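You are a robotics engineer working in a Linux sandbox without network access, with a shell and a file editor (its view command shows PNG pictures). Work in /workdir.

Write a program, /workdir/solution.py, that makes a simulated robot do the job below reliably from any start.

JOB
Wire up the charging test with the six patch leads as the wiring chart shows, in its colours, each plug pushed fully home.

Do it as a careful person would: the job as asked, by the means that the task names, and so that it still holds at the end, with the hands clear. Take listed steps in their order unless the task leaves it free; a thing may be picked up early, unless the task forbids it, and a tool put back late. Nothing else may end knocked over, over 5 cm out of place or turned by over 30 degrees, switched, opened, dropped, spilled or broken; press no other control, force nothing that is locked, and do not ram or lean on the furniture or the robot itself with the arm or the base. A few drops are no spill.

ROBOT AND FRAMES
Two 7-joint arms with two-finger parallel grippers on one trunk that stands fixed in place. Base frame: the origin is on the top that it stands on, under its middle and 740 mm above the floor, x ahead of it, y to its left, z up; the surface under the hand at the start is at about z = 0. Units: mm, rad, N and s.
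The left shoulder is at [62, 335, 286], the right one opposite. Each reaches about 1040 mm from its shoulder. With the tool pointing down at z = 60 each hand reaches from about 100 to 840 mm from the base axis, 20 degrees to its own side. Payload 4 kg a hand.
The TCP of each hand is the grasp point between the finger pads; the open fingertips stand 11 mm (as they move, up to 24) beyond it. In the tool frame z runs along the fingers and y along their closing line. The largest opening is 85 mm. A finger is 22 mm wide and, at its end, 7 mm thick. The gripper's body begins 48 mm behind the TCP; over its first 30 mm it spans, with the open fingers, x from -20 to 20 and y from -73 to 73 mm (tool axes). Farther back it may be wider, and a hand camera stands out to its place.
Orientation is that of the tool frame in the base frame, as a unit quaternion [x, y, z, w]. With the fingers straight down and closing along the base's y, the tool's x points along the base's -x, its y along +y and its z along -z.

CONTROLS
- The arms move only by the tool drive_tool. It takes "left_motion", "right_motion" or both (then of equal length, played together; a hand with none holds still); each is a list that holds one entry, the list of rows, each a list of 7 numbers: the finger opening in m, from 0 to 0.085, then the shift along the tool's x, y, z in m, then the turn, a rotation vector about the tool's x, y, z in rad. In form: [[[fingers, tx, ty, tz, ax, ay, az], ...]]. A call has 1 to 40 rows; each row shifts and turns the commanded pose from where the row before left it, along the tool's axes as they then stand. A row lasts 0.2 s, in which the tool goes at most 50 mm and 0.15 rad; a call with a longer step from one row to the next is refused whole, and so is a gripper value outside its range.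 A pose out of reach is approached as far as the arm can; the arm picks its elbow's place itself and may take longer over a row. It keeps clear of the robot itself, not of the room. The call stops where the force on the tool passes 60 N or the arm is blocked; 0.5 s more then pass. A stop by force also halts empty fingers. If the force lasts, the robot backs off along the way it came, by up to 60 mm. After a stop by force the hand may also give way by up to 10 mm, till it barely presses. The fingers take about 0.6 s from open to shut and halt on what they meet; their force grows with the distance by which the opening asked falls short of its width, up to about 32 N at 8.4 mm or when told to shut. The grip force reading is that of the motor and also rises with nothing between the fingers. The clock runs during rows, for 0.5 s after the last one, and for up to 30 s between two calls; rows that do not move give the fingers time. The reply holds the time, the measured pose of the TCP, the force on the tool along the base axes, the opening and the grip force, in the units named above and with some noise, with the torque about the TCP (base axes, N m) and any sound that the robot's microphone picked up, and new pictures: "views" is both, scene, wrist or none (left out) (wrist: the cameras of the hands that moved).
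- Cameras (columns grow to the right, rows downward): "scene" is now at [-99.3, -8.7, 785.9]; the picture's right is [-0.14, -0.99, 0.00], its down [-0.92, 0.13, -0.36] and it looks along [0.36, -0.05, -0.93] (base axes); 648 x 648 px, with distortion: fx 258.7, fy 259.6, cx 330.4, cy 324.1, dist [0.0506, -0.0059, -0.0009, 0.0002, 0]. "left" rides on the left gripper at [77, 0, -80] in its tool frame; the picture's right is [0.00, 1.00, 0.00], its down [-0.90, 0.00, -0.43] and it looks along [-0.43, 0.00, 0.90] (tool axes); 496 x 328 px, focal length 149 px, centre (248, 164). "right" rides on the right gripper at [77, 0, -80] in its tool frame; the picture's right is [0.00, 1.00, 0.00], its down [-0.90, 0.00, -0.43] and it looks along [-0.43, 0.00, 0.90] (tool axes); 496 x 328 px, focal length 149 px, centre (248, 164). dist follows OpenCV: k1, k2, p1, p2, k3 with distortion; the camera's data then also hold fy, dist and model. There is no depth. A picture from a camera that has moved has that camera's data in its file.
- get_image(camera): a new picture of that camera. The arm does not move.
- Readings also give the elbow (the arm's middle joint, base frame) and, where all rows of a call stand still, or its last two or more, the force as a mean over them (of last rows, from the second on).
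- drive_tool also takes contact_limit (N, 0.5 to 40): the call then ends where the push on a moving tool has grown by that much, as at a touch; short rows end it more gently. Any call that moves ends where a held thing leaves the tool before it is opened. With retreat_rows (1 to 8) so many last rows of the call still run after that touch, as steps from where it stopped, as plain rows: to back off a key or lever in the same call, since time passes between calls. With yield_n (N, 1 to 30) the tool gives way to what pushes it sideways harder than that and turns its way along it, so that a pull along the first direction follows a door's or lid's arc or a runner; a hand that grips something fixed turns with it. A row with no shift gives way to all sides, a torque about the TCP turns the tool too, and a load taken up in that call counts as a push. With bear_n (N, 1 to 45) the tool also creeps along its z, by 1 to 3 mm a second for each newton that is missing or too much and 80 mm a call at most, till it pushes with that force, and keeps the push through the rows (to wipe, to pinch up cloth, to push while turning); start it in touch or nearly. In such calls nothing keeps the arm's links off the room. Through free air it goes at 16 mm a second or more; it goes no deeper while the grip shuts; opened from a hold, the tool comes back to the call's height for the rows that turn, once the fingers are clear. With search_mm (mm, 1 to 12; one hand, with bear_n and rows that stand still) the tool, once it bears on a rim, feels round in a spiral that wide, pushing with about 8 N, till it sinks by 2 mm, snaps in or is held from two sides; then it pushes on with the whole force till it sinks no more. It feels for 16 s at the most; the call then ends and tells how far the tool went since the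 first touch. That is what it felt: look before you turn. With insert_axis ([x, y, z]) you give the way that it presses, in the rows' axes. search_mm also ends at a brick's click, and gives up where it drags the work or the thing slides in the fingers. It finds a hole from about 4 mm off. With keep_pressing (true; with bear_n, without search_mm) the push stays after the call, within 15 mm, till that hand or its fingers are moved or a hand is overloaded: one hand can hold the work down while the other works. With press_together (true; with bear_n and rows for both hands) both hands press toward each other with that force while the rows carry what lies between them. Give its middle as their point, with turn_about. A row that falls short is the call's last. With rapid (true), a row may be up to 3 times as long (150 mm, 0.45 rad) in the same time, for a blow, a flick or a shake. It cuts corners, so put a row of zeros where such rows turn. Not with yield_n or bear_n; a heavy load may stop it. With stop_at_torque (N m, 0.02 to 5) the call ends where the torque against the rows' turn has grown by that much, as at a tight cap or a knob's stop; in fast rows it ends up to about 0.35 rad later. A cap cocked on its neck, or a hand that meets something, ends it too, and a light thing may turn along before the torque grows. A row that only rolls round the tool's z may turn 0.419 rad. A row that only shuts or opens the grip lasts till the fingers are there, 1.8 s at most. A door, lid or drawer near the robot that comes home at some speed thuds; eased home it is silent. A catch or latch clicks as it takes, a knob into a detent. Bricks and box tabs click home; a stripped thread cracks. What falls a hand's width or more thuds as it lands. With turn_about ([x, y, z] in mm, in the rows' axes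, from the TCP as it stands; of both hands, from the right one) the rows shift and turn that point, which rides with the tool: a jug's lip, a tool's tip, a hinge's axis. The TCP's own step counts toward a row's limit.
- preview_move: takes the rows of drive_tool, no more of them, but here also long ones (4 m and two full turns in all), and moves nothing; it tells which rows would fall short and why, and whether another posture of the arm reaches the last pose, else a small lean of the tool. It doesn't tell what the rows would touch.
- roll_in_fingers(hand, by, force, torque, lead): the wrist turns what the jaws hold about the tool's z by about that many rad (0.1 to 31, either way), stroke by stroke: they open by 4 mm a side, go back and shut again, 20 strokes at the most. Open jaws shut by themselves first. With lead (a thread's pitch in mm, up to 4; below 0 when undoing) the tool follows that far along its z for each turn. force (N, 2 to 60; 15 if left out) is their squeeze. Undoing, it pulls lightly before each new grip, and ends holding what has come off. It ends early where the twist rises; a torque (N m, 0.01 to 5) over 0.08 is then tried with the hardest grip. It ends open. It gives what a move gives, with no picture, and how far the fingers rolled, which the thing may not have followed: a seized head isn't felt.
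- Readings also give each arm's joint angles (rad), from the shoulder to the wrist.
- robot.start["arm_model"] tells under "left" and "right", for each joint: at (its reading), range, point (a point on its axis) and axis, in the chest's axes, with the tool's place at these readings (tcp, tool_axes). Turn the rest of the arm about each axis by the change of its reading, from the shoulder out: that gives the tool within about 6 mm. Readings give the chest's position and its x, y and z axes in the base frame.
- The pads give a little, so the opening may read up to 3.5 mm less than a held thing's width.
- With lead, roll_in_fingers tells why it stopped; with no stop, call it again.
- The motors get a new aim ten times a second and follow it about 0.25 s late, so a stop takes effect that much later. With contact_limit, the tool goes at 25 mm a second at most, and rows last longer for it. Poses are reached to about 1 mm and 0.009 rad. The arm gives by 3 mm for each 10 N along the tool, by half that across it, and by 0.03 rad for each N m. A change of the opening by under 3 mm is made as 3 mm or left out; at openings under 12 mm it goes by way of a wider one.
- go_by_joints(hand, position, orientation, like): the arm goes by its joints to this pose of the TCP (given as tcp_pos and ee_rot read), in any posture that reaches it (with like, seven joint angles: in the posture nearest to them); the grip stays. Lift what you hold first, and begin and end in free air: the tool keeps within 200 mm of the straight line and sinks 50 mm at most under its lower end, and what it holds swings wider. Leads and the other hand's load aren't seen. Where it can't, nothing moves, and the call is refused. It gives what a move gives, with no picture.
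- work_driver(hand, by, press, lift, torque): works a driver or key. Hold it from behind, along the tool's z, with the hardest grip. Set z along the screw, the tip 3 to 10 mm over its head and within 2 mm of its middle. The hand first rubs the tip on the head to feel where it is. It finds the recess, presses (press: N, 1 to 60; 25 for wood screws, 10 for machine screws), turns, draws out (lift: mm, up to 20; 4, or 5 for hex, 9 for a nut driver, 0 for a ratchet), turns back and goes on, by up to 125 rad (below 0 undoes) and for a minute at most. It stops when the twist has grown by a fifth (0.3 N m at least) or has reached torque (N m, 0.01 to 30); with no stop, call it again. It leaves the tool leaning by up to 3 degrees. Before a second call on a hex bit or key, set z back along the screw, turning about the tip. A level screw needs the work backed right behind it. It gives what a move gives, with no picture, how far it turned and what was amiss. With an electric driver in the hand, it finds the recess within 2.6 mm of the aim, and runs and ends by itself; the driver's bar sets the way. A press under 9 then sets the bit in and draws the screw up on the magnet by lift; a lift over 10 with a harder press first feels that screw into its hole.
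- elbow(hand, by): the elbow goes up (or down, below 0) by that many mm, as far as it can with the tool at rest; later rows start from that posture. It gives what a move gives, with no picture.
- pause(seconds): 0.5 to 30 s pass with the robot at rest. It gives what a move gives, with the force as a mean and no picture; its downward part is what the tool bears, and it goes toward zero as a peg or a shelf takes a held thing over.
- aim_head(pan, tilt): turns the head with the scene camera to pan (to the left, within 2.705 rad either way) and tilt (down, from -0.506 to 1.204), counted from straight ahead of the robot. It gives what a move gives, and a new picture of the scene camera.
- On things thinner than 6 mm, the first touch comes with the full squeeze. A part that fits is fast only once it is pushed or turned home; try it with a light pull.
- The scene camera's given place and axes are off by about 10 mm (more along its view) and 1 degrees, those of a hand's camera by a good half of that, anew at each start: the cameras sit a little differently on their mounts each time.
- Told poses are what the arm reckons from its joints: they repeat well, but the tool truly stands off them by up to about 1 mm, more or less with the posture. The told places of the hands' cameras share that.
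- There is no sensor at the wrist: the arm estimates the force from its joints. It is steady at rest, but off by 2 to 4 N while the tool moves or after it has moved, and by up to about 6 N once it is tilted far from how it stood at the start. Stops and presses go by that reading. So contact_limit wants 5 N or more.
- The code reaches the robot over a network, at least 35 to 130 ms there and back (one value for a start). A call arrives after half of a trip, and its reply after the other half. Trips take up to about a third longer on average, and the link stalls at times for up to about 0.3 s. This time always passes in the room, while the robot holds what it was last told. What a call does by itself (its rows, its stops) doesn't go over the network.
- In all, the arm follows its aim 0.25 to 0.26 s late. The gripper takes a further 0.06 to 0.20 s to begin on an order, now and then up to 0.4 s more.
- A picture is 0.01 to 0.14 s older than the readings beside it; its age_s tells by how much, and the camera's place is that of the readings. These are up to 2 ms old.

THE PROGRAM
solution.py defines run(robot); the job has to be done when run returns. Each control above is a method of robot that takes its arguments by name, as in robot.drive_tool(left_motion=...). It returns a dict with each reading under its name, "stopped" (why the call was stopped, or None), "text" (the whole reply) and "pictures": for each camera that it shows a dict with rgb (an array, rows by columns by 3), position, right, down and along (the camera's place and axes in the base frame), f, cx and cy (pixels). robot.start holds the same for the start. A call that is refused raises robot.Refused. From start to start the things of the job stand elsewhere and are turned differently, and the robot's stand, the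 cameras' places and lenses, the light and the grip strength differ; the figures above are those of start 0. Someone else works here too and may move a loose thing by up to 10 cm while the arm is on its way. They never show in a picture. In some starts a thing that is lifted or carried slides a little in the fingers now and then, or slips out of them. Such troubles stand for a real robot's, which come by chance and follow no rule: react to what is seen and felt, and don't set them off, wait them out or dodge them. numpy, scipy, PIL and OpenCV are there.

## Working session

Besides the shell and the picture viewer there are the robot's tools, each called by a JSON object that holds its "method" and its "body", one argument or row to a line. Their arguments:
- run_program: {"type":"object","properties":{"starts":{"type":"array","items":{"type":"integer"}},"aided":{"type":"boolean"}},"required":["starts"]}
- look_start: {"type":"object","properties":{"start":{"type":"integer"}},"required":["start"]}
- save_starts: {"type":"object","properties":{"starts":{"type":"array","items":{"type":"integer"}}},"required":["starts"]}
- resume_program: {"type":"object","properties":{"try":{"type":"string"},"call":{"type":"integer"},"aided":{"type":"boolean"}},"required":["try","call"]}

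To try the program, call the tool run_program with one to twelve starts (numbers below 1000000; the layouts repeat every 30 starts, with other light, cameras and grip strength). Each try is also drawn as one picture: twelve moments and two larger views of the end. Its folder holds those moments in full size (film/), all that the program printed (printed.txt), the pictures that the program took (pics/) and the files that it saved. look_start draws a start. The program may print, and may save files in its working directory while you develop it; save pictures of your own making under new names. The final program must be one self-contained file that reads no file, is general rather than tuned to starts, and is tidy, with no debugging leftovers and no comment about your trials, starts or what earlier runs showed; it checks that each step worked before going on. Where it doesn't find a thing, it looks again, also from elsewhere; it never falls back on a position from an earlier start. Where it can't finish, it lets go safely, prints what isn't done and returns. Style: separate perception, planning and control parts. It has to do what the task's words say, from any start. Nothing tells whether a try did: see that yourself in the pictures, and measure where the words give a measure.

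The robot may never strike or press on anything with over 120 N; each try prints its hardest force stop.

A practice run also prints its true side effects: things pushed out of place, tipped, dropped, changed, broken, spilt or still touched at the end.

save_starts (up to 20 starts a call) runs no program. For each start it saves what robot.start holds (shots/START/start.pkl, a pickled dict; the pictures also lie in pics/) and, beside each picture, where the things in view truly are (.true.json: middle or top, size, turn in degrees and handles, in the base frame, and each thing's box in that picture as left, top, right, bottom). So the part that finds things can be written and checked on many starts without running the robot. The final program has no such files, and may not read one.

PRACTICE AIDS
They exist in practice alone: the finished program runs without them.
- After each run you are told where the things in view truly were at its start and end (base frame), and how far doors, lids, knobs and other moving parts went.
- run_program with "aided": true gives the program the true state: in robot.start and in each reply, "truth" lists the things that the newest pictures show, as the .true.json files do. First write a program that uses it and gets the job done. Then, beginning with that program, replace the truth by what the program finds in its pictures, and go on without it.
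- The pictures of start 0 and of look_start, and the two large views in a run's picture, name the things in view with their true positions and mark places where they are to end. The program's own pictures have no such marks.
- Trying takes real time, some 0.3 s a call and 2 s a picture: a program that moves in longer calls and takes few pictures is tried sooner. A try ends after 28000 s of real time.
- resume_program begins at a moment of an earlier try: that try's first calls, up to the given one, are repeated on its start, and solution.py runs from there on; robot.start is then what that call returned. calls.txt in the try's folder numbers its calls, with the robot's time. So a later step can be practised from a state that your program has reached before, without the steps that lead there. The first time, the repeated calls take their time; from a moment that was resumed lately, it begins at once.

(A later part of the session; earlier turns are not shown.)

```bash
cd /workdir && cat src/80_bench.py src/85_act.py
```

```text
# ======================================================================================================
# Control: getting about and looking
# ======================================================================================================

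# Poses for calibrating the left hand's camera (y, out, z, then yaw, tilt and roll in degrees).
FIRST_SIGHT_POSES = ((-50, 100, 150, 0, 40, 0), (-70, 95, 135, 0, 25, 0), (-130, 90, 130, 0, 30, 0), (0, 85, 170, 15, 25, 0))
CALIBRATION_POSES = ((-50, 75, 100, 0, 30, 0), (-60, 65, 140, 0, 45, 15), (-120, 60, 130, 0, 10, 0),
                     (-30, 65, 95, 35, 30, 0), (-120, 65, 95, -25, 30, 0), (-150, 75, 100, 0, 35, -20))
SURVEY_HEIGHT, CLOSE_HEIGHT = 240.0, 170.0  # of the camera
CLEAR_HEIGHT = 90.0  # of the TCP, with the fingers over all plugs and cords


class Bench:
    """Both hands, of which one works while the other is parked, and the instrument row."""

    def __init__(self, robot):
        self.robot = robot
        self.hands = {name: Hand(robot, name) for name in HANDS}
        self.panel, self.ground, self.sightings = None, None, []

    def park(self, hand):
        if hand.parked:
            return
        if hand.pose.position[2] < CRUISE_HEIGHT + 40:
            hand.drive([at_height(hand.aim, CRUISE_HEIGHT + 45)])
        mirror = np.array([1, SIDE[hand.name], 1])
        if not hand.swing(Pose(PARKED.position * mirror, PARKED.axes * np.outer(mirror, mirror))):
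            raise Trouble(f'the {hand.name} arm could not be parked')
        hand.parked = True

    def take(self, name):
        """The named hand, ready to work, with the other one out of the way."""
        for other in self.hands.values():
            if other.name != name:
                self.park(other)
        hand = self.hands[name]
        if hand.parked:
            self.unfold(hand)
        hand.grip(OPEN)
        return hand

    def unfold(self, hand):
        if not hand.swing(Pose(np.array([300.0, 0, CRUISE_HEIGHT + 60]), tool_axes(SIDE[hand.name] * rad(20)))):
            raise Trouble(f'the {hand.name} arm could not be brought to the bench')
        hand.parked = False

    def travel(self, hand, goal, lowest=0.0, step=40.0, picture=False, tether=None):
        for way in itertools.islice(routes(hand.name, hand.aim, goal, self.panel, lowest, tether), 8):
            if hand.can_drive(way):
                return hand.move(way, step, picture)
        raise NoWay(f'the {hand.name} hand has no way to {goal.position.round()}')

    def visit(self, hand, pose):
        """Takes the empty hand to a pose for a picture; False if it can't get there."""
        try:
            if ease(hand.name, pose, self.panel) > 0:
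                self.travel(hand, pose, lowest=CLEAR_HEIGHT, picture=True)
                return True
        except NoWay:
            pass
        return False

    def find_instruments(self):
        """Finds the instrument row roughly with the scene camera."""
        picture = self.robot.start['pictures']['scene']
        for pan in (0.0, -0.4, 0.4, None):
            self.panel, fit = find_panel(View(picture), np.arange(280, 560, 5), np.arange(40, 460, 5),
                                         rad(np.arange(-16, 17, 2)))
            if fit > 0.65:
                return
            if pan is not None:
                for hand in self.hands.values():
                    self.park(hand)
                picture = self.robot.aim_head(pan=pan, tilt=1.1)['pictures']['scene']
        raise Trouble('the instruments were not found')

    def sight_sockets(self, hand, slack, least):
        """Adds the sockets in the hand's picture to the sightings and fits the panel and mounts anew."""
        found = find_sockets(hand.view(), self.panel, slack)
        if len(found) < least:
            return False
        sightings = self.sightings + [(hand.name, hand.picture(), found)]
        panel, mounts, misfit = adjust(self.panel, sightings)
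        if misfit > 0.4:
            return False
        self.panel, self.sightings = panel, sightings
        for name, mount in mounts.items():
            self.hands[name].mount = mount
        return True

    def calibrate(self, name):
        """Measures the sockets and the hand camera's mount from several sides."""
        hand, side = self.take(name), SIDE[name]

        def pose_at(y, out, z, yaw, tilt, roll):
            u = self.panel.local([self.panel.origin[0], side * y, 0])[0]
            return Pose(self.panel.at(u, out, z), tool_axes(self.panel.yaw + side * rad(yaw), rad(tilt), side * rad(roll)))

        for values in FIRST_SIGHT_POSES:
            if not self.sightings and self.visit(hand, pose_at(*values)):
                self.sight_sockets(hand, slack=55, least=6)
        good = 0
        for further, (y, out, *rest) in itertools.product((0, 25, -12), CALIBRATION_POSES if self.sightings else ()):
            if good < len(CALIBRATION_POSES) and self.visit(hand, pose_at(y, out + further, *rest)):
                good += self.sight_sockets(hand, *((20, 5) if good < 3 else (8, 3)))
        if good < 3:
            raise Trouble(f'the {name} camera did not find the sockets')

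    def prepare(self):
        self.find_instruments()
        for hand in self.hands.values():
            self.park(hand)
        for name in HANDS[::-1]:
            self.calibrate(name)
        self.ground = Ground([-45, self.panel.origin[1] - WALL_U, 4], (int(self.panel.origin[0]) + 105, 1150))

    def look(self, hand, target, height, yaw=None):
        """A view from above the target, or None if this hand can't get there."""
        yaw = lean_of(hand.aim.axes)[0] if yaw is None else yaw
        for pose in look_poses(hand.name, self.panel, target * [1, 1, 0], height, yaw)[:4]:
            if self.visit(hand, pose):
                self.ground.add(hand.view(), hand.pose, self.panel)
                return hand.view()
        return None

    def survey(self):
        """Looks at those parts of the bench that haven't been seen since they last changed."""
        cell = 10
        points = grid(self.ground.corner, cell * Y_STEP, cell * X_STEP, *(np.array(self.ground.sharpness.shape[::-1]) // cell))
        u, out, _ = self.panel.local(points)
        wanted = (out > 20) & (u > -170) & (u < 760) & (points[..., 0] > 70)
        wanted &= fixture_gap(self.panel, points.reshape(-1, 3)).reshape(u.shape) > 20
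        footprint = cv2.getStructuringElement(cv2.MORPH_ELLIPSE, (21, 21)).astype(np.float32)
        for name in sorted(HANDS, key=lambda name: self.hands[name].parked):
            untried = wanted.copy()
            while True:
                missing = (untried & (self.ground.read(self.ground.sharpness, points) < 0.3)).astype(np.float32)
                if cv2.blur(missing, (5, 5)).max() < 0.35:
                    break
                gain = cv2.filter2D(missing, -1, footprint, borderType=cv2.BORDER_CONSTANT) + 0.3 * cv2.blur(missing, (7, 7)) * 49
                gain *= (out > 75) / (1 + np.linalg.norm(points - self.hands[name].aim.position * [1, 1, 0], axis=2) / 900)
                target = points[np.unravel_index(gain.argmax(), gain.shape)]
                if look_poses(name, self.panel, target * [1, 1, 0], SURVEY_HEIGHT, 0):
                    self.look(self.take(name), target, SURVEY_HEIGHT)
                    wanted &= np.linalg.norm(points - target, axis=2) > 60
                untried &= np.linalg.norm(points - target, axis=2) > 100

    def leads(self):
        """The leads that aren't wired yet, and whether all their loose plugs were found."""
        found = []
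        for colour in COLOURS:
            plugged = [[socket for socket in sockets if socket in self.panel.plugged] for wanted, *sockets in CHART if wanted == colour]
            if any(len(sockets) < 2 for sockets in plugged):
                found += find_leads(self.ground, self.panel, colour, plugged.count([]), [sockets[0] for sockets in plugged if len(sockets) == 1])
        return found, sum(len(lead.plugs) for lead in found) + len(self.panel.plugged) == 2 * len(CHART)


# ======================================================================================================
# Control: handling a lead
# ======================================================================================================

# Where the socket is felt for, in this order (sideways, upward). A plug tips more easily than it shifts.
PROBES = ((0, 0), (0, 1.8), (0, -1.8), (1.6, 0.8), (-1.6, 0.8), (0, 3.6), (1.6, -1), (-1.6, -1), (0, -3.6),
          (1.4, 2.8), (-1.4, 2.8), (0, 5.4), (1.4, -2.8), (-1.4, -2.8))
# The leans (pitch, swing) with which a pin that jams is tried.
LEANS = rad([(0, 0), (4, 0), (-4, 0), (8, 0), (0, 3), (0, -3)])


class Misplaced(Trouble):
    """A close look didn't bear out the map; nothing has been touched."""


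class Held(namedtuple('Held', 'centre axis')):
    """A plug in the fingers, in the tool's frame."""

    def tip(self):
        return self.centre + TIP * self.axis


def find_again(bench, hand, handle, yaw):
    """The plug, or the place on a cord, as a close look shows it now; where it is unclear, from other sides too."""
    best = None
    for swing, higher in ((0, 0), (1.2, 45), (-1.2, 45)):
        view = bench.look(hand, handle.centre, CLOSE_HEIGHT + higher, yaw + swing)
        if view is None:
            continue
        ground = Ground([*(handle.centre[:2] - 90), BODY_RADIUS], (180, 180))
        ground.add(view, hand.pose, bench.panel)
        if isinstance(handle, Bight):
            across = np.arange(-8, 9)
            cover = ground.read(ground.layer(handle.colour), handle.at(*np.meshgrid(np.arange(-6, 7, 2), across))).mean(1)
            if cover.max() > 0.25:
                return handle._replace(centre=handle.at(0, across[cover.argmax()]))
            break
        plugs = [plug for plug in find_plugs(ground, handle.colour) if np.linalg.norm(plug.centre - handle.centre) < 25]
        if plugs and (best is None or plugs[0].score > best.score):
            best = measure_plug(view, ground, plugs[0])
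        if not plugs and not swing or best and best.score > 0.8:
            break
    if best and np.linalg.norm(best.centre - handle.centre) < 9 and abs(wrap(best.yaw - handle.yaw)) < 0.35:
        return best
    raise Misplaced(f'the {handle.colour} lead does not lie as was thought')


def touch_down(hand, pose):
    """Lowers the hand gently onto the bench near the pose; how far above the pose it stopped."""
    for _ in range(2):
        hand.drive([pose.shifted(-4 * UP)], step=1.2, contact_limit=6)
        if hand.pose.position[2] < pose.position[2] + 1.2:
            break
        hand.drive([hand.aim.shifted(2 * UP)])
    return hand.pose.position[2] - pose.position[2]


def holds(hand, handle):
    return hand.opening == SHUT and handle.READS[0] < hand.width < handle.READS[1]


def check_hold(hand, handle):
    if not holds(hand, handle):
        raise Trouble(f'the {hand.name} hand does not hold the {handle.colour} lead (opening {hand.width} mm)')


def pick(bench, hand, handle, grasp, tolerance):
    """Takes a plug or cord from the bench; the fingers may come to rest on something tolerance high."""
    handle = find_again(bench, hand, handle, grasp.yaw(handle))
    pose = grasp.pose(handle)
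    hand.grip(grasp.opening(handle))
    bench.travel(hand, pose.shifted(45 * UP))
    hand.move([pose.shifted(16 * UP)], step=15)
    if touch_down(hand, pose) > tolerance:
        raise Trouble(f'something lies in the way of the fingers at the {handle.colour} lead')
    hand.grip(SHUT, picture=True)
    check_hold(hand, handle)
    hand.trail = [hand.aim]
    resting = at_height(hand.pose, max(hand.pose.position[2] - 1, pose.position[2]))
    return Held(resting.to_tool(handle.centre) * [1, 0, 1], heading(handle.yaw) @ pose.axes)


def carry(bench, hand, step, goal, aside):
    """Takes what the hand holds to the goal. With a side to the step, the lead's other plug lands toward aside."""
    panel, lead = bench.panel, step.lead
    if step.side:
        up, (down, _) = lifting_way(hand.name, hand.aim, panel), landing_way(hand.name, goal, aside, panel)
        if not (up and down):
            raise NoWay(f'the {hand.name} hand cannot lift the {lead.colour} lead to its place')
        hand.move(up, step=20)
        check_hold(hand, step.handle)
        bench.travel(hand, down[0], step=20, picture=True)
        hand.move(down[1:] + [goal], step=15)
    else:
        low = isinstance(step.handle, Bight) and lead.colour != 'black'
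        tether = (panel.socket(lead.socket, STANDS_OUT), CORD_LENGTH[lead.colour] - 10) if lead.socket else None
        bench.travel(hand, goal, 0 if low else CLEAR_HEIGHT, step=20, tether=tether)
    check_hold(hand, step.handle)


def set_down(hand, pose):
    """Lays what the hand holds on the bench from above the pose and draws the hand up."""
    hand.drive([pose.shifted(16 * UP)], step=10, contact_limit=SNAG)
    touch_down(hand, pose)
    hand.drive([hand.aim.shifted(UP)])
    hand.grip(OPEN)
    hand.drive([hand.aim.shifted(45 * UP)], step=15, contact_limit=SNAG)


def put_back(hand, handle, trail):
    """Lays what the hand still holds back where it was taken, along the way that it came."""
    if holds(hand, handle):
        hand.drive([pose for pose in trail[::-1] if pose.position[2] > trail[0].position[2] + 16], step=20, contact_limit=2 * SNAG)
        if np.linalg.norm(hand.pose.position - trail[0].position) < 60:
            set_down(hand, trail[0])


def lay(bench, step):
    """Moves a plug or a part of a cord to its place, or the whole lead with it."""
    hand = bench.take(step.grasp.hand)
    pick(bench, hand, step.handle, step.grasp, tolerance=2 if isinstance(step.handle, Bight) else 5)
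    pose, aside = step.grasp.holding(step.place), step.side * right_of(step.place)
    if step.side:
        bench.ground.forget(step.place.at([0, -120]) + 50 * aside, 110)
    else:
        bench.ground.forget(np.linspace(step.handle.centre, step.place.centre, 12), 90)
    try:
        carry(bench, hand, step, pose.shifted((55 if step.side else 30) * UP), aside)
    except Trouble:
        put_back(hand, step.handle, hand.trail)
        raise
    set_down(hand, pose)


class Insertion:
    """Brings a held plug into a socket by feel."""

    def __init__(self, hand, panel, socket, held):
        self.hand, self.panel, self.held = hand, panel, held
        self.mouth = panel.socket(socket)
        self.roll = inserting_roll(hand.name, panel, socket)[0]

    def pose(self, depth, offset=(0, 0), pitch=0.0, swing=0.0):
        """The hand's pose with the pin's tip so deep in the socket, offset sideways and upward, and pitched up."""
        tilt = np.arctan2(self.held.axis[2], -self.held.axis[0])
        axes = turn(swing * UP + pitch * self.panel.along) @ tool_axes(self.panel.yaw, tilt, self.roll)
        tip = self.mouth + depth * self.panel.inward + offset[0] * self.panel.along + offset[1] * UP
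        return Pose(tip - axes @ self.held.tip(), axes)

    def tip(self):
        """The tip's depth and its offset by the hand's readings."""
        away = self.hand.pose.to_base(self.held.tip()) - self.mouth
        return away @ self.panel.inward, np.array([away @ self.panel.along, away[2]])

    def feel_length(self):
        """Touches the panel beside the socket to learn how far the pin truly stands out of the fingers."""
        self.hand.move([self.pose(-12, (5.5, 0))], step=12, picture=True)
        self.hand.drive([self.pose(14, (5.5, 0))], step=1.0, contact_limit=6)
        depth = self.tip()[0]
        note('   face', depth)
        if not -7 < depth < 4:
            raise Trouble('the plug has shifted in the fingers, or something lies before the socket')
        self.held = self.held._replace(centre=self.held.centre - depth / (self.held.axis @ (self.panel.inward @ self.hand.pose.axes)) * self.held.axis)
        self.hand.drive([self.pose(-4, (5.5, 0))], step=4)

    def probe(self, offset, pitch):
        """Lines the tip up and advances it lightly; True if it has gone into the socket."""
        self.hand.move([self.pose(-3.5, offset, pitch)], step=4)
        for depth, least in ((3, 1.2), (6.5, 3)):
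            self.hand.drive([self.pose(depth, offset, pitch)], step=1.5, rest=1)
            note('   probe', np.round(offset, 1), depth, *self.tip(), self.hand.force)
            if self.tip()[0] < least:
                self.hand.drive([self.pose(-3.5, offset, pitch)], step=4)
                return False
        return True

    def push(self, force):
        """Pushes up to this force, giving way sideways; True if the plug is home then."""
        heard = len(self.hand.sounds)
        self.hand.drive([self.hand.aim.shifted(58 * self.panel.inward)], step=1.0, contact_limit=force, yield_n=2)
        note('   push', force, *self.tip(), self.hand.sounds[heard:], self.hand.width)
        return 'snap' in self.hand.sounds[heard:]

    def seat(self, pitch):
        """Pushes a pin that has entered all the way home; False if it jams."""
        offset = self.tip()[1]
        for more_pitch, swing in LEANS:
            self.hand.drive([self.pose(min(self.tip()[0], 5), offset, pitch + more_pitch, swing)], step=2)
            for force in (18, 28, 40):
                if self.push(force):
                    return True
                if not 10 < self.tip()[0] < PIN_LENGTH + 3:
                    break
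            if self.tip()[0] > PIN_LENGTH - 2:
                break
        return False

    def back_out(self):
        self.hand.drive([self.hand.pose.shifted(-(self.tip()[0] + 30) * self.panel.inward)], step=3)

    def run(self):
        try:
            self.feel_length()
            for offset in PROBES:
                pitch = np.sign(offset[1]) * max(abs(offset[1]) - 1, 0) / 22
                if self.probe(offset, pitch):
                    if self.seat(pitch):
                        return
                    raise Trouble('the plug did not go home')
            raise Trouble('the pin did not find the socket')
        except Trouble:
            self.back_out()
            raise


def leave_plug(hand):
    hand.grip(AJAR)
    hand.move([hand.aim.shifted(-45 * hand.aim.axes[:, 2])], step=12)


def insert(bench, step):
    """Takes a plug from the bench and pushes it home in its socket, or else lays it back."""
    hand, panel = bench.take(step.grasp.hand), bench.panel
    held = pick(bench, hand, step.handle, step.grasp, tolerance=2)
    insertion, aside = Insertion(hand, panel, step.socket, held), step.side * panel.along
    origin = panel.socket(step.socket, 140) + 90 * aside if step.side else step.handle.at(TAIL)
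    bench.ground.forget(np.linspace(origin, panel.socket(step.socket, 90), 12), 110)
    trail = hand.trail
    try:
        carry(bench, hand, step, standing_off(insertion.pose(PIN_LENGTH), panel), aside)
        hand.trail = []
        insertion.run()
    except Trouble:
        put_back(hand, step.handle, trail)
        raise
    panel.plugged[step.socket] = step.handle.colour
    leave_plug(hand)
```

{"method": "run_program", "body": {
  "starts": [0,3]
}}

```text
start 0: the program ran to its end; ended at 1128 s after 441 calls; force stops 0; side effects: none; picture: runs/019_start0/film.png
truly, at the start (base frame, mm): red patch lead middle [150.0, 208.0, 3.0]; red banana plug middle [113.0, 125.0, 6.0], turned 8.0 degrees; red banana plug middle [157.0, 117.0, 6.0], turned 156.0 degrees; red patch lead middle [314.0, 248.0, 3.0]; red banana plug middle [258.0, 177.0, 6.0], turned -7.0 degrees; red banana plug middle [298.0, 159.0, 6.0], turned 141.0 degrees; red patch lead middle [329.0, -221.0, 3.0]; red banana plug middle [319.0, -130.0, 6.0], turned 33.0 degrees; red banana plug middle [362.0, -136.0, 6.0], turned 142.0 degrees; black patch lead middle [64.0, -157.0, 2.0]; black banana plug middle [133.0, -4.0, 6.0], turned -25.0 degrees; black banana plug middle [170.0, -27.0, 6.0], turned -26.0 degrees; yellow patch lead middle [326.0, -430.0, 3.0]; yellow banana plug middle [339.0, -340.0, 6.0], turned 134.0 degrees; yellow banana plug middle [380.0, -357.0, 6.0], turned 12.0 degrees; blue patch lead middle [217.0, -407.0, 3.0]
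truly, at the end (base frame, mm): red patch lead middle [324.0, -96.0, 29.0]; red banana plug middle [406.0, -141.0, 50.0], turned -91.0 degrees; red banana plug middle [406.0, -52.0, 50.0], turned -90.0 degrees; red patch lead middle [337.0, 121.0, 29.0]; red banana plug middle [406.0, 171.0, 50.0], turned -100.0 degrees; red banana plug middle [406.0, 81.0, 50.0], turned 91.0 degrees; red patch lead middle [323.0, 10.0, 29.0]; red banana plug middle [406.0, 41.0, 50.0], turned -74.0 degrees; red banana plug middle [406.0, -23.0, 50.0], turned 90.0 degrees; black patch lead middle [282.0, 18.0, 21.0]; black banana plug middle [406.0, 215.0, 50.0], turned -93.0 degrees; black banana plug middle [406.0, -177.0, 50.0], turned 55.0 degrees; yellow patch lead middle [341.0, -314.0, 29.0]; yellow banana plug middle [406.0, -367.0, 50.0], turned -90.0 degrees; yellow banana plug middle [406.0, -249.0, 50.0], turned 88.0 degrees; blue patch lead middle [339.0, -280.0, 31.0]

start 3: the program ran to its end; ended at 1403 s after 520 calls; force stops 0; side effects: none; picture: runs/019_start3/film.png
truly, at the start (base frame, mm): red patch lead middle [69.0, 224.0, 3.0]; red banana plug middle [101.0, 139.0, 6.0], turned 52.0 degrees; red banana plug middle [137.0, 164.0, 6.0], turned -160.0 degrees; red patch lead middle [246.0, 204.0, 3.0]; red banana plug middle [265.0, 115.0, 6.0], turned 43.0 degrees; red banana plug middle [304.0, 134.0, 6.0], turned -169.0 degrees; red patch lead middle [327.0, -201.0, 3.0]; red banana plug middle [260.0, -140.0, 6.0], turned 44.0 degrees; red banana plug middle [296.0, -114.0, 6.0], turned 63.0 degrees; black patch lead middle [78.0, -162.0, 2.0]; black banana plug middle [158.0, -14.0, 6.0], turned -29.0 degrees; black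 banana plug middle [194.0, -40.0, 6.0], turned -30.0 degrees; yellow patch lead middle [230.0, -406.0, 3.0]; yellow banana plug middle [244.0, -316.0, 6.0], turned 135.0 degrees; yellow banana plug middle [284.0, -333.0, 6.0], turned 25.0 degrees; blue patch lead middle [204.0, -508.0, 3.0]
truly, at the end (base frame, mm): red patch lead middle [274.0, -146.0, 29.0]; red banana plug middle [356.0, -191.0, 50.0], turned -90.0 degrees; red banana plug middle [356.0, -102.0, 50.0], turned 91.0 degrees; red patch lead middle [283.0, -52.0, 32.0]; red banana plug middle [356.0, -9.0, 50.0], turned 94.0 degrees; red banana plug middle [356.0, -73.0, 50.0], turned 90.0 degrees; red patch lead middle [275.0, 72.0, 27.0]; red banana plug middle [356.0, 121.0, 50.0], turned -90.0 degrees; red banana plug middle [356.0, 31.0, 50.0], turned 81.0 degrees; black patch lead middle [232.0, -32.0, 20.0]; black banana plug middle [356.0, 165.0, 50.0], turned -84.0 degrees; black banana plug middle [356.0, -227.0, 50.0], turned -85.0 degrees; yellow patch lead middle [290.0, -365.0, 30.0]; yellow banana plug middle [355.0, -417.0, 50.0], turned -91.0 degrees; yellow banana plug middle [356.0, -299.0, 50.0], turned -78.0 degrees; blue patch lead middle [290.0, -329.0, 29.0]
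```

```bash
cd /workdir && for s in 0 3; do echo == $s; cat runs/019_start$s/printed.txt; grep -v -e probe -e '   face' -e '   held' runs/019_start$s/notes.txt | cut -c1-150; done
```

```text
== 0
[46 108] PLAN 1 0.1s 12 Insert 0.2 red(346,99,82) left/0/22/0 -> switch OUT s1
[65 170]    push 18 19.18 [-0.02 -1.83]  snap 12.0
[72 179] PLAN 2 0.0s 12 Insert 1.0 red(243,40,-14) left/0/22/0 -> ammeter A s0
[89 222]    push 18 18.01 [-0.2 -0.6]  snap 12.0
[94 228] PLAN 3 0.0s 12 Insert 2.9 red(36,161,-118) right/0/22/0 -> charger + s-1
[116 302]    push 18 11.79 [ 0.15 -1.97]  12.0
[117 307]    push 28 23.36 [ 0.6  -2.82]  snap 12.0
[124 315] PLAN 4 0.0s 12 Insert 0.3 red(-30,32,14) right/0/22/0 -> switch IN s0
[141 359]    push 18 14.21 [ 0.37 -2.81]  12.0
[142 364]    push 28 23.29 [ 0.41 -7.49]  snap 12.0
[147 370] PLAN 5 2.9s 12 Lay 10.2 yellow(556,78,66) right/1/36/35 -> yellow(332,165,60) s1
[168 439] PLAN 6 0.0s 12 Insert 4.0 yellow(360,132,68) left/0/22/0 -> bank S+ s-1
[190 513]    push 18 18.18 [ 0.63 -0.91]  snap 12.0
[197 521] PLAN 7 0.0s 12 Insert 0.1 yellow(388,51,10) left/0/22/0 -> voltmeter V s0
[214 564]    push 18 18.76 [ 0.76 -1.92]  snap 12.0
[221 574] PLAN 8 0.8s 12 Lay 7.1 blue(532,208,110) left/0/-12/0 -> blue(416,130,0) s-1
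[241 634] PLAN 9 0.0s 12 Insert 3.2 blue(419,128,2) left/0/22/0 -> bank S- s-1
[276 708]    push 18 13.98 [0.44 2.49]  11.6
[277 713]    push 28 18.5 [0.27 0.61]  snap 11.6
[284 721] PLAN 10 0.0s 12 Insert 0.8 blue(348,40,20) left/0/22/0 -> voltmeter COM s0
[301 765]    push 18 13.63 [ 0.72 -0.72]  12.0
[302 770]    push 28 20.63 [-0.01  0.2 ]  snap 12.0
[309 780] PLAN 11 0.0s 12 Insert 4.6 red(100,262,-100) right/0/22/0 -> ammeter COM s1
[331 855]    push 18 14.5 [-0.02 -0.23]  12.0
[332 859]    push 28 20.34 [ 0.11 -2.07]  snap 12.0
[339 868] PLAN 12 0.0s 12 Insert 0.9 red(340,44,-14) left/0/22/0 -> bank + s0
[359 927]    push 18 18.04 [ 0.33 -1.2 ]  snap 12.0
[364 933] PLAN 13 0.6s 12 Insert 1.8 black(244,248,56) left/0/22/0 -> bank - s0
[385 983]    push 18 13.8 [ 0.32 -1.77]  12.0
[386 990]    push 28 23.76 [ -0.34 -11.57]  snap 12.0
[393 998] PLAN 14 0.6s 12 Lay 5.1 black(216,285,64) right/0/-24/0 -> black(0,150,0) s0
[418 1074] PLAN 15 0.0s 12 Insert 0.1 black(-2,148,54) right/0/22/0 -> charger - s0
[439 1126]    push 18 18.13 [-0.08 -0.09]  snap 12.0
[441 1128] END 12
== 3
[44 102] PLAN 1 1.1s 12 Insert 1.3 red(52,102,-66) right/0/22/0 -> switch OUT s-1
[66 174]    push 18 12.79 [-0.1  -0.29]  11.9
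[67 179]    push 28 23.09 [-0.14 -2.  ]  snap 11.9
[74 187] PLAN 2 0.0s 12 Insert 1.2 red(100,40,20) left/0/22/0 -> ammeter A s0
[94 249]    push 18 17.85 [ 0.1  -0.17]  snap 11.9
[99 254] PLAN 3 0.8s 12 Lay 3.7 red(305,108,124) left/0/0/0 -> red(304,100,0) s1
[119 314] PLAN 4 0.4s 12 Insert 0.7 red(350,94,8) left/0/22/0 -> switch IN s-1
[138 375]    push 18 12.19 [ 0.37 -1.82]  11.9
[139 380]    push 28 23.63 [ 0.57 -8.12]  snap 11.9
[146 389] PLAN 5 0.0s 12 Insert 0.4 red(53,54,14) right/0/22/0 -> charger + s0
[166 446]    push 18 13.5 [-0.11 -1.15]  11.6
[167 451]    push 28 19.52 [ 0.2  -4.91]  snap 11.9
[172 457] PLAN 6 3.7s 12 Lay 25.0 yellow(482,124,66) right/0/-36/0 -> yellow(-60,70,-150) s1
[195 550] PLAN 7 0.7s 12 Lay 23.4 blue(494,167,160) left/0/0/0 -> blue(388,100,0) s-1
[218 625] PLAN 8 0.0s 12 Insert 7.3 yellow(-112,120,-152) left/0/22/0 -> bank S+ s1
[238 711]    push 18 18.18 [ 0.44 -2.15]  snap 11.9
[246 729] PLAN 9 0.0s 12 Insert 1.5 yellow(396,51,6) left/0/22/0 -> voltmeter V s0
[266 778]    push 18 9.78 [-0.17  1.31]  11.6
[268 784]    push 18 12.04 [0.21 1.48]  11.6
[269 790]    push 28 13.59 [1.2  0.07]  11.9
[270 796]    push 40 21.35 [ 0.77 -0.77]  snap 11.6
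[277 806] PLAN 10 0.1s 12 Insert 4.7 blue(393,98,2) left/0/22/0 -> bank S- s-1
[311 881]    push 18 11.42 [0.66 2.38]  11.6
[312 886]    push 28 18.18 [0.42 0.06]  snap 11.6
[319 895] PLAN 11 0.0s 12 Insert 0.8 blue(352,40,20) left/0/22/0 -> voltmeter COM s0
[336 940]    push 18 18.08 [ 0.71 -1.01]  snap 11.9
[343 950] PLAN 12 0.5s 12 Lay 9.2 red(1,232,-58) left/1/36/0 -> red(276,165,60) s1
[366 1034] PLAN 13 0.0s 12 Insert 1.0 red(274,166,56) left/0/22/0 -> ammeter COM s1
[388 1093]    push 18 9.77 [0.16 0.87]  11.6
[390 1099]    push 18 17.76 [0.1  1.47]  snap 11.6
[397 1108] PLAN 14 0.0s 12 Insert 0.0 red(347,50,-20) left/0/22/0 -> bank + s0
[414 1150]    push 18 14.34 [-0.1 -2.2]  11.9
[415 1155]    push 28 22.93 [ 0.09 -7.04]  snap 11.9
[420 1161] PLAN 15 0.8s 12 Lay 4.0 black(203,176,56) left/0/12/35 -> black(392,75,0) s0
[443 1213] PLAN 16 1.0s 12 Insert 0.0 black(392,70,0) left/0/22/0 -> bank - s0
[464 1268]    push 18 13.05 [ 0.24 -0.71]  11.9
[465 1276]    push 28 22.92 [ 0.2  -8.54]  snap 11.9
[472 1284] PLAN 17 0.2s 12 Lay 4.0 black(157,201,68) right/0/0/0 -> black(-0,95,0) s0
[497 1345] PLAN 18 0.0s 12 Insert 0.7 black(1,94,62) right/0/22/0 -> charger - s0
[517 1395]    push 18 16.27 [ 0.14 -0.83]  11.9
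[518 1400]    push 28 19.18 [-0.3  -4.42]  snap 11.9
[520 1403] END 12
```

View /workdir/runs/019_start3/film.png

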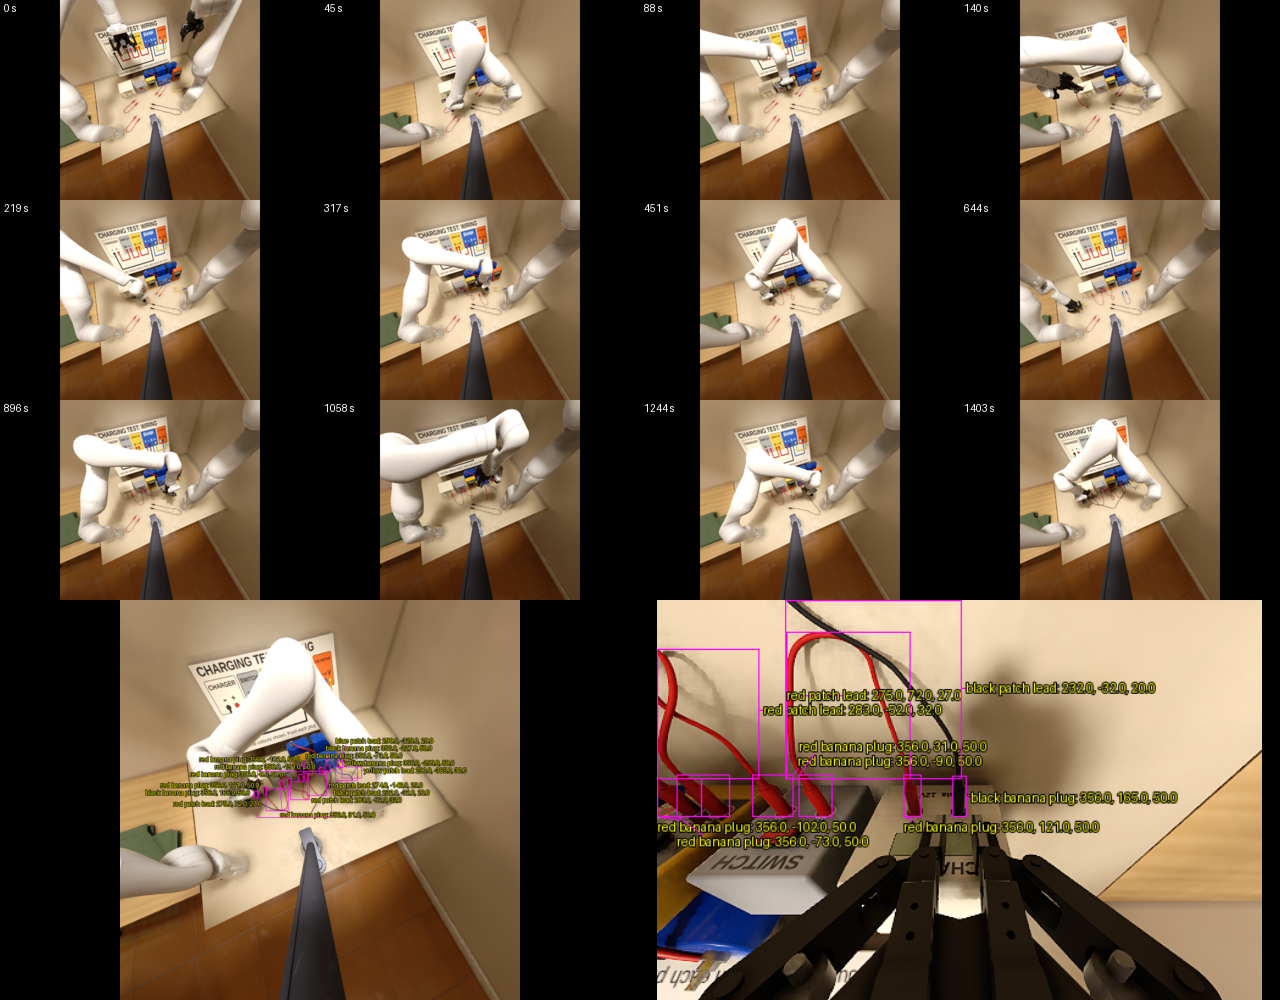

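```bash
cd /workdir && cp -r src old/src_v3 && cat dev/log.py dev/hooks.py build.sh ed.py && cat lib.py | head -60
```

```text
import pickle,time
np.set_printoptions(precision=2,suppress=True,linewidth=200)
class Logged:
    def __init__(s,r):
        s._r=r; s.start=r.start; s.Refused=r.Refused; s.log=[]; s.n=0; s.t=0
    def __getattr__(s,k):
        f=getattr(s._r,k)
        def g(**a):
            s.n+=1
            try: r=f(**a)
            except s.Refused as e:
                note('   REFUSED',k,e); raise
            s.t=r.get('time_s',s.t)
            if k=='preview_move':
                if 'fall short' in r['text']: note('   PREVIEW',r['text'][:300])
            else: s.log.append((s.n,k,{x:y for x,y in a.items() if 'motion' not in x},[x[:-7] for x in a if 'motion' in x],r))
            if r.get('stopped') and 'as much as was asked' not in r['stopped']: note('   STOP',r['stopped'])
            return r
        return g

_R=None; _F=None; _N=[0]; _DATA=[]
def note(*a):
    print('[%d %.0f]'%(_R.n,_R.t),*[round(float(x),2) if isinstance(x,(float,np.floating)) else x for x in a],file=_F,flush=True)
PAL=np.array([[255,40,40],[255,230,0],[60,120,255],[255,255,255]],np.float32)
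def _draw(g,leads,step):
    im=np.clip(g.cover@PAL+(g.sharpness>0)[...,None]*np.array([30,30,30])+(g.sharpness>.3)[...,None]*15,0,255).astype('u1')
    px=lambda p:np.round((np.asarray(p)-g.corner)[...,1::-1]).astype(np.int32)
    box=lambda p,c:cv2.polylines(im,[px(p.at([REAR,FRONT,TIP,FRONT,REAR],[9,9,0,-9,-9]))],True,c,1)
    for l in leads:
        for p in l.plugs: box(p,(0,255,0))
        cv2.polylines(im,[px(l.cord[::2])+[0,4]],False,(0,160,0),1)
    if step.handle:
        cv2.circle(im,tuple(px(step.handle.centre).tolist()),22,(255,0,255))
        if isinstance(step,Lay):
            box(step.place,(255,0,255))
            if step.side: cv2.polylines(im,[px(step.place.at(*(np.vstack([[-30,0],LANDED_CORD,LANDED_PLUG])*[1,-step.side]).T))],False,(255,0,255),1)
    return np.ascontiguousarray(im[::-1,::-1,::-1])
def _pl(p,panel): return '' if p is None else '%s%s(%.0f,%.0f,%.0f)'%(p.colour,'~'*isinstance(p,Bight),*panel.local(p.centre)[:2],np.degrees(p.yaw))
def _st(s,panel):
    if s.handle is None: return 'NONE'
    g=s.grasp;return '%s %.1f %s %s/%d/%.0f/%.0f -> %s'%(type(s).__name__,s.cost,_pl(s.handle,panel),g.hand,g.flip,np.degrees(g.tilt),np.degrees(g.skew),s.socket if isinstance(s,Insert) else _pl(s.place,panel))+' s%d'%s.side
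_steps=Planner.next_step
def _s(self):
    t=time.time();r=_steps(self);_N[0]+=1;L=self.layout
    note('PLAN',_N[0],'%.1fs'%(time.time()-t),sum(len(l.plugs) for l in L.leads)+len(self.panel.plugged),_st(r,self.panel))
    cv2.imwrite('map%02d.png'%_N[0],_draw(L.ground,L.leads,r))
    pickle.dump((L.ground.corner,(L.ground.cover*255).astype('u1'),(L.ground.sharpness*200).clip(0,255).astype('u1'),self.panel.values,dict(self.panel.plugged),[(c,tuple(g) if g else None) for c,g in L.setbacks],L.working_hand,dict(self.lays)),gzip.open('plan%02d.pkl.gz'%_N[0],'wb',1))
    return r
Planner.next_step=_s
import gzip
_init=Bench.__init__
def _i(self,r):
    global _B; _B=self; _init(self,r)
Bench.__init__=_i
_tinit=Trouble.__init__
def _t(self,*a): _tinit(self,*a); note('TROUBLE',*a)
Trouble.__init__=_t
_pick=pick
def pick(bench,hand,plug,grasp,tolerance):
    h=_pick(bench,hand,plug,grasp,tolerance); _DATA.append(('pick',_R.n,hand.name,tuple(h)))
    note('   held',hand.width,'dz %.1f'%(hand.pose.position[2]-grasp.pose(plug).position[2]));return h
_run=run
def run(robot):
    global _R,_F
    _R=Logged(robot);_F=open('notes.txt','w')
    try: _run(_R)
    finally:
        note('END',len(_B.panel.plugged))
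        pickle.dump(dict(log=[(n,k,a,h,{x:y for x,y in r.items()}) for n,k,a,h,r in _R.log],data=_DATA,panel=_B.panel.values,mounts={n:h.mount for n,h in _B.hands.items()}),open('log.pkl','wb'))
cd /workdir; cat src/[0-9]*.py dev/log.py dev/hooks.py > solution.py; python3 -m py_compile solution.py; date
def sub(f,a,b,cnt=1):
    f='/workdir/src/'+f if '/' not in f else f
    s=open(f).read(); assert a in s,(f,a); open(f,'w').write(s.replace(a,b,cnt))
def between(f,a,b,new):
    f='/workdir/src/'+f if '/' not in f else f
    s=open(f).read(); i=s.index(a); j=s.index(b,i+1) if b else len(s); open(f,'w').write(s[:i]+new+s[j:])
import glob,pickle,json,sys,time,os
for _f in sorted(glob.glob('/workdir/src/[0-9]*.py')): exec(compile(open(_f).read(),_f,'exec'))
np.set_printoptions(precision=2,suppress=True,linewidth=170)
def load(s): return pickle.load(open(f'/workdir/shots/{s}/start.pkl','rb'))
def sheet(ims,cols,out='/workdir/view/a.png',bgr=False):
    H=max(i.shape[0] for i in ims);W=max(i.shape[1] for i in ims)
    ims=[cv2.copyMakeBorder(i if i.ndim==3 else np.dstack([i]*3),0,H-i.shape[0]+2,0,W-i.shape[1]+2,0) for i in ims]
    while len(ims)%cols: ims.append(ims[0]*0)
    a=np.vstack([np.hstack(ims[i:i+cols]) for i in range(0,len(ims),cols)])
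    cv2.imwrite(out,a if bgr else a[:,:,::-1])
def label(im,t,at=(4,14),c=(0,255,0)):
    im=np.ascontiguousarray(im); cv2.putText(im,str(t),at,0,.45,c,1,cv2.LINE_AA); return im
PAL=np.array([[255,40,40],[255,230,0],[60,120,255],[255,255,255]],np.float32)
def draw_ground(g,leads=(),singles=(),crop=None):
    im=np.clip(g.cover@PAL+(g.sharpness>0)[...,None]*np.array([30,30,30])+(g.sharpness>.45)[...,None]*15,0,255).astype('u1')
    px=lambda p:np.round((np.asarray(p)-g.corner)[...,1::-1]).astype(np.int32)
    for l in leads:
        if l.cord is not None: cv2.polylines(im,[px(l.cord[::3])+[0,5]],False,(0,200,0),1)
    for p,c in [(p,(0,255,0)) for l in leads for p in l.plugs]+[(p,(255,0,255)) for p in singles]:
        cv2.polylines(im,[px(p.at([REAR,FRONT,TIP,FRONT,REAR],[8,8,0,-8,-8]))],True,c,1)
    im=np.ascontiguousarray(im[::-1,::-1])
    for p in [p for l in leads for p in l.plugs]+list(singles):
        q=np.array(im.shape[1::-1])-px(p.centre)
        cv2.putText(im,'%d'%(p.score*100),(int(q[0])-8,int(q[1])-9),0,.35,(0,255,255))
    return im
```

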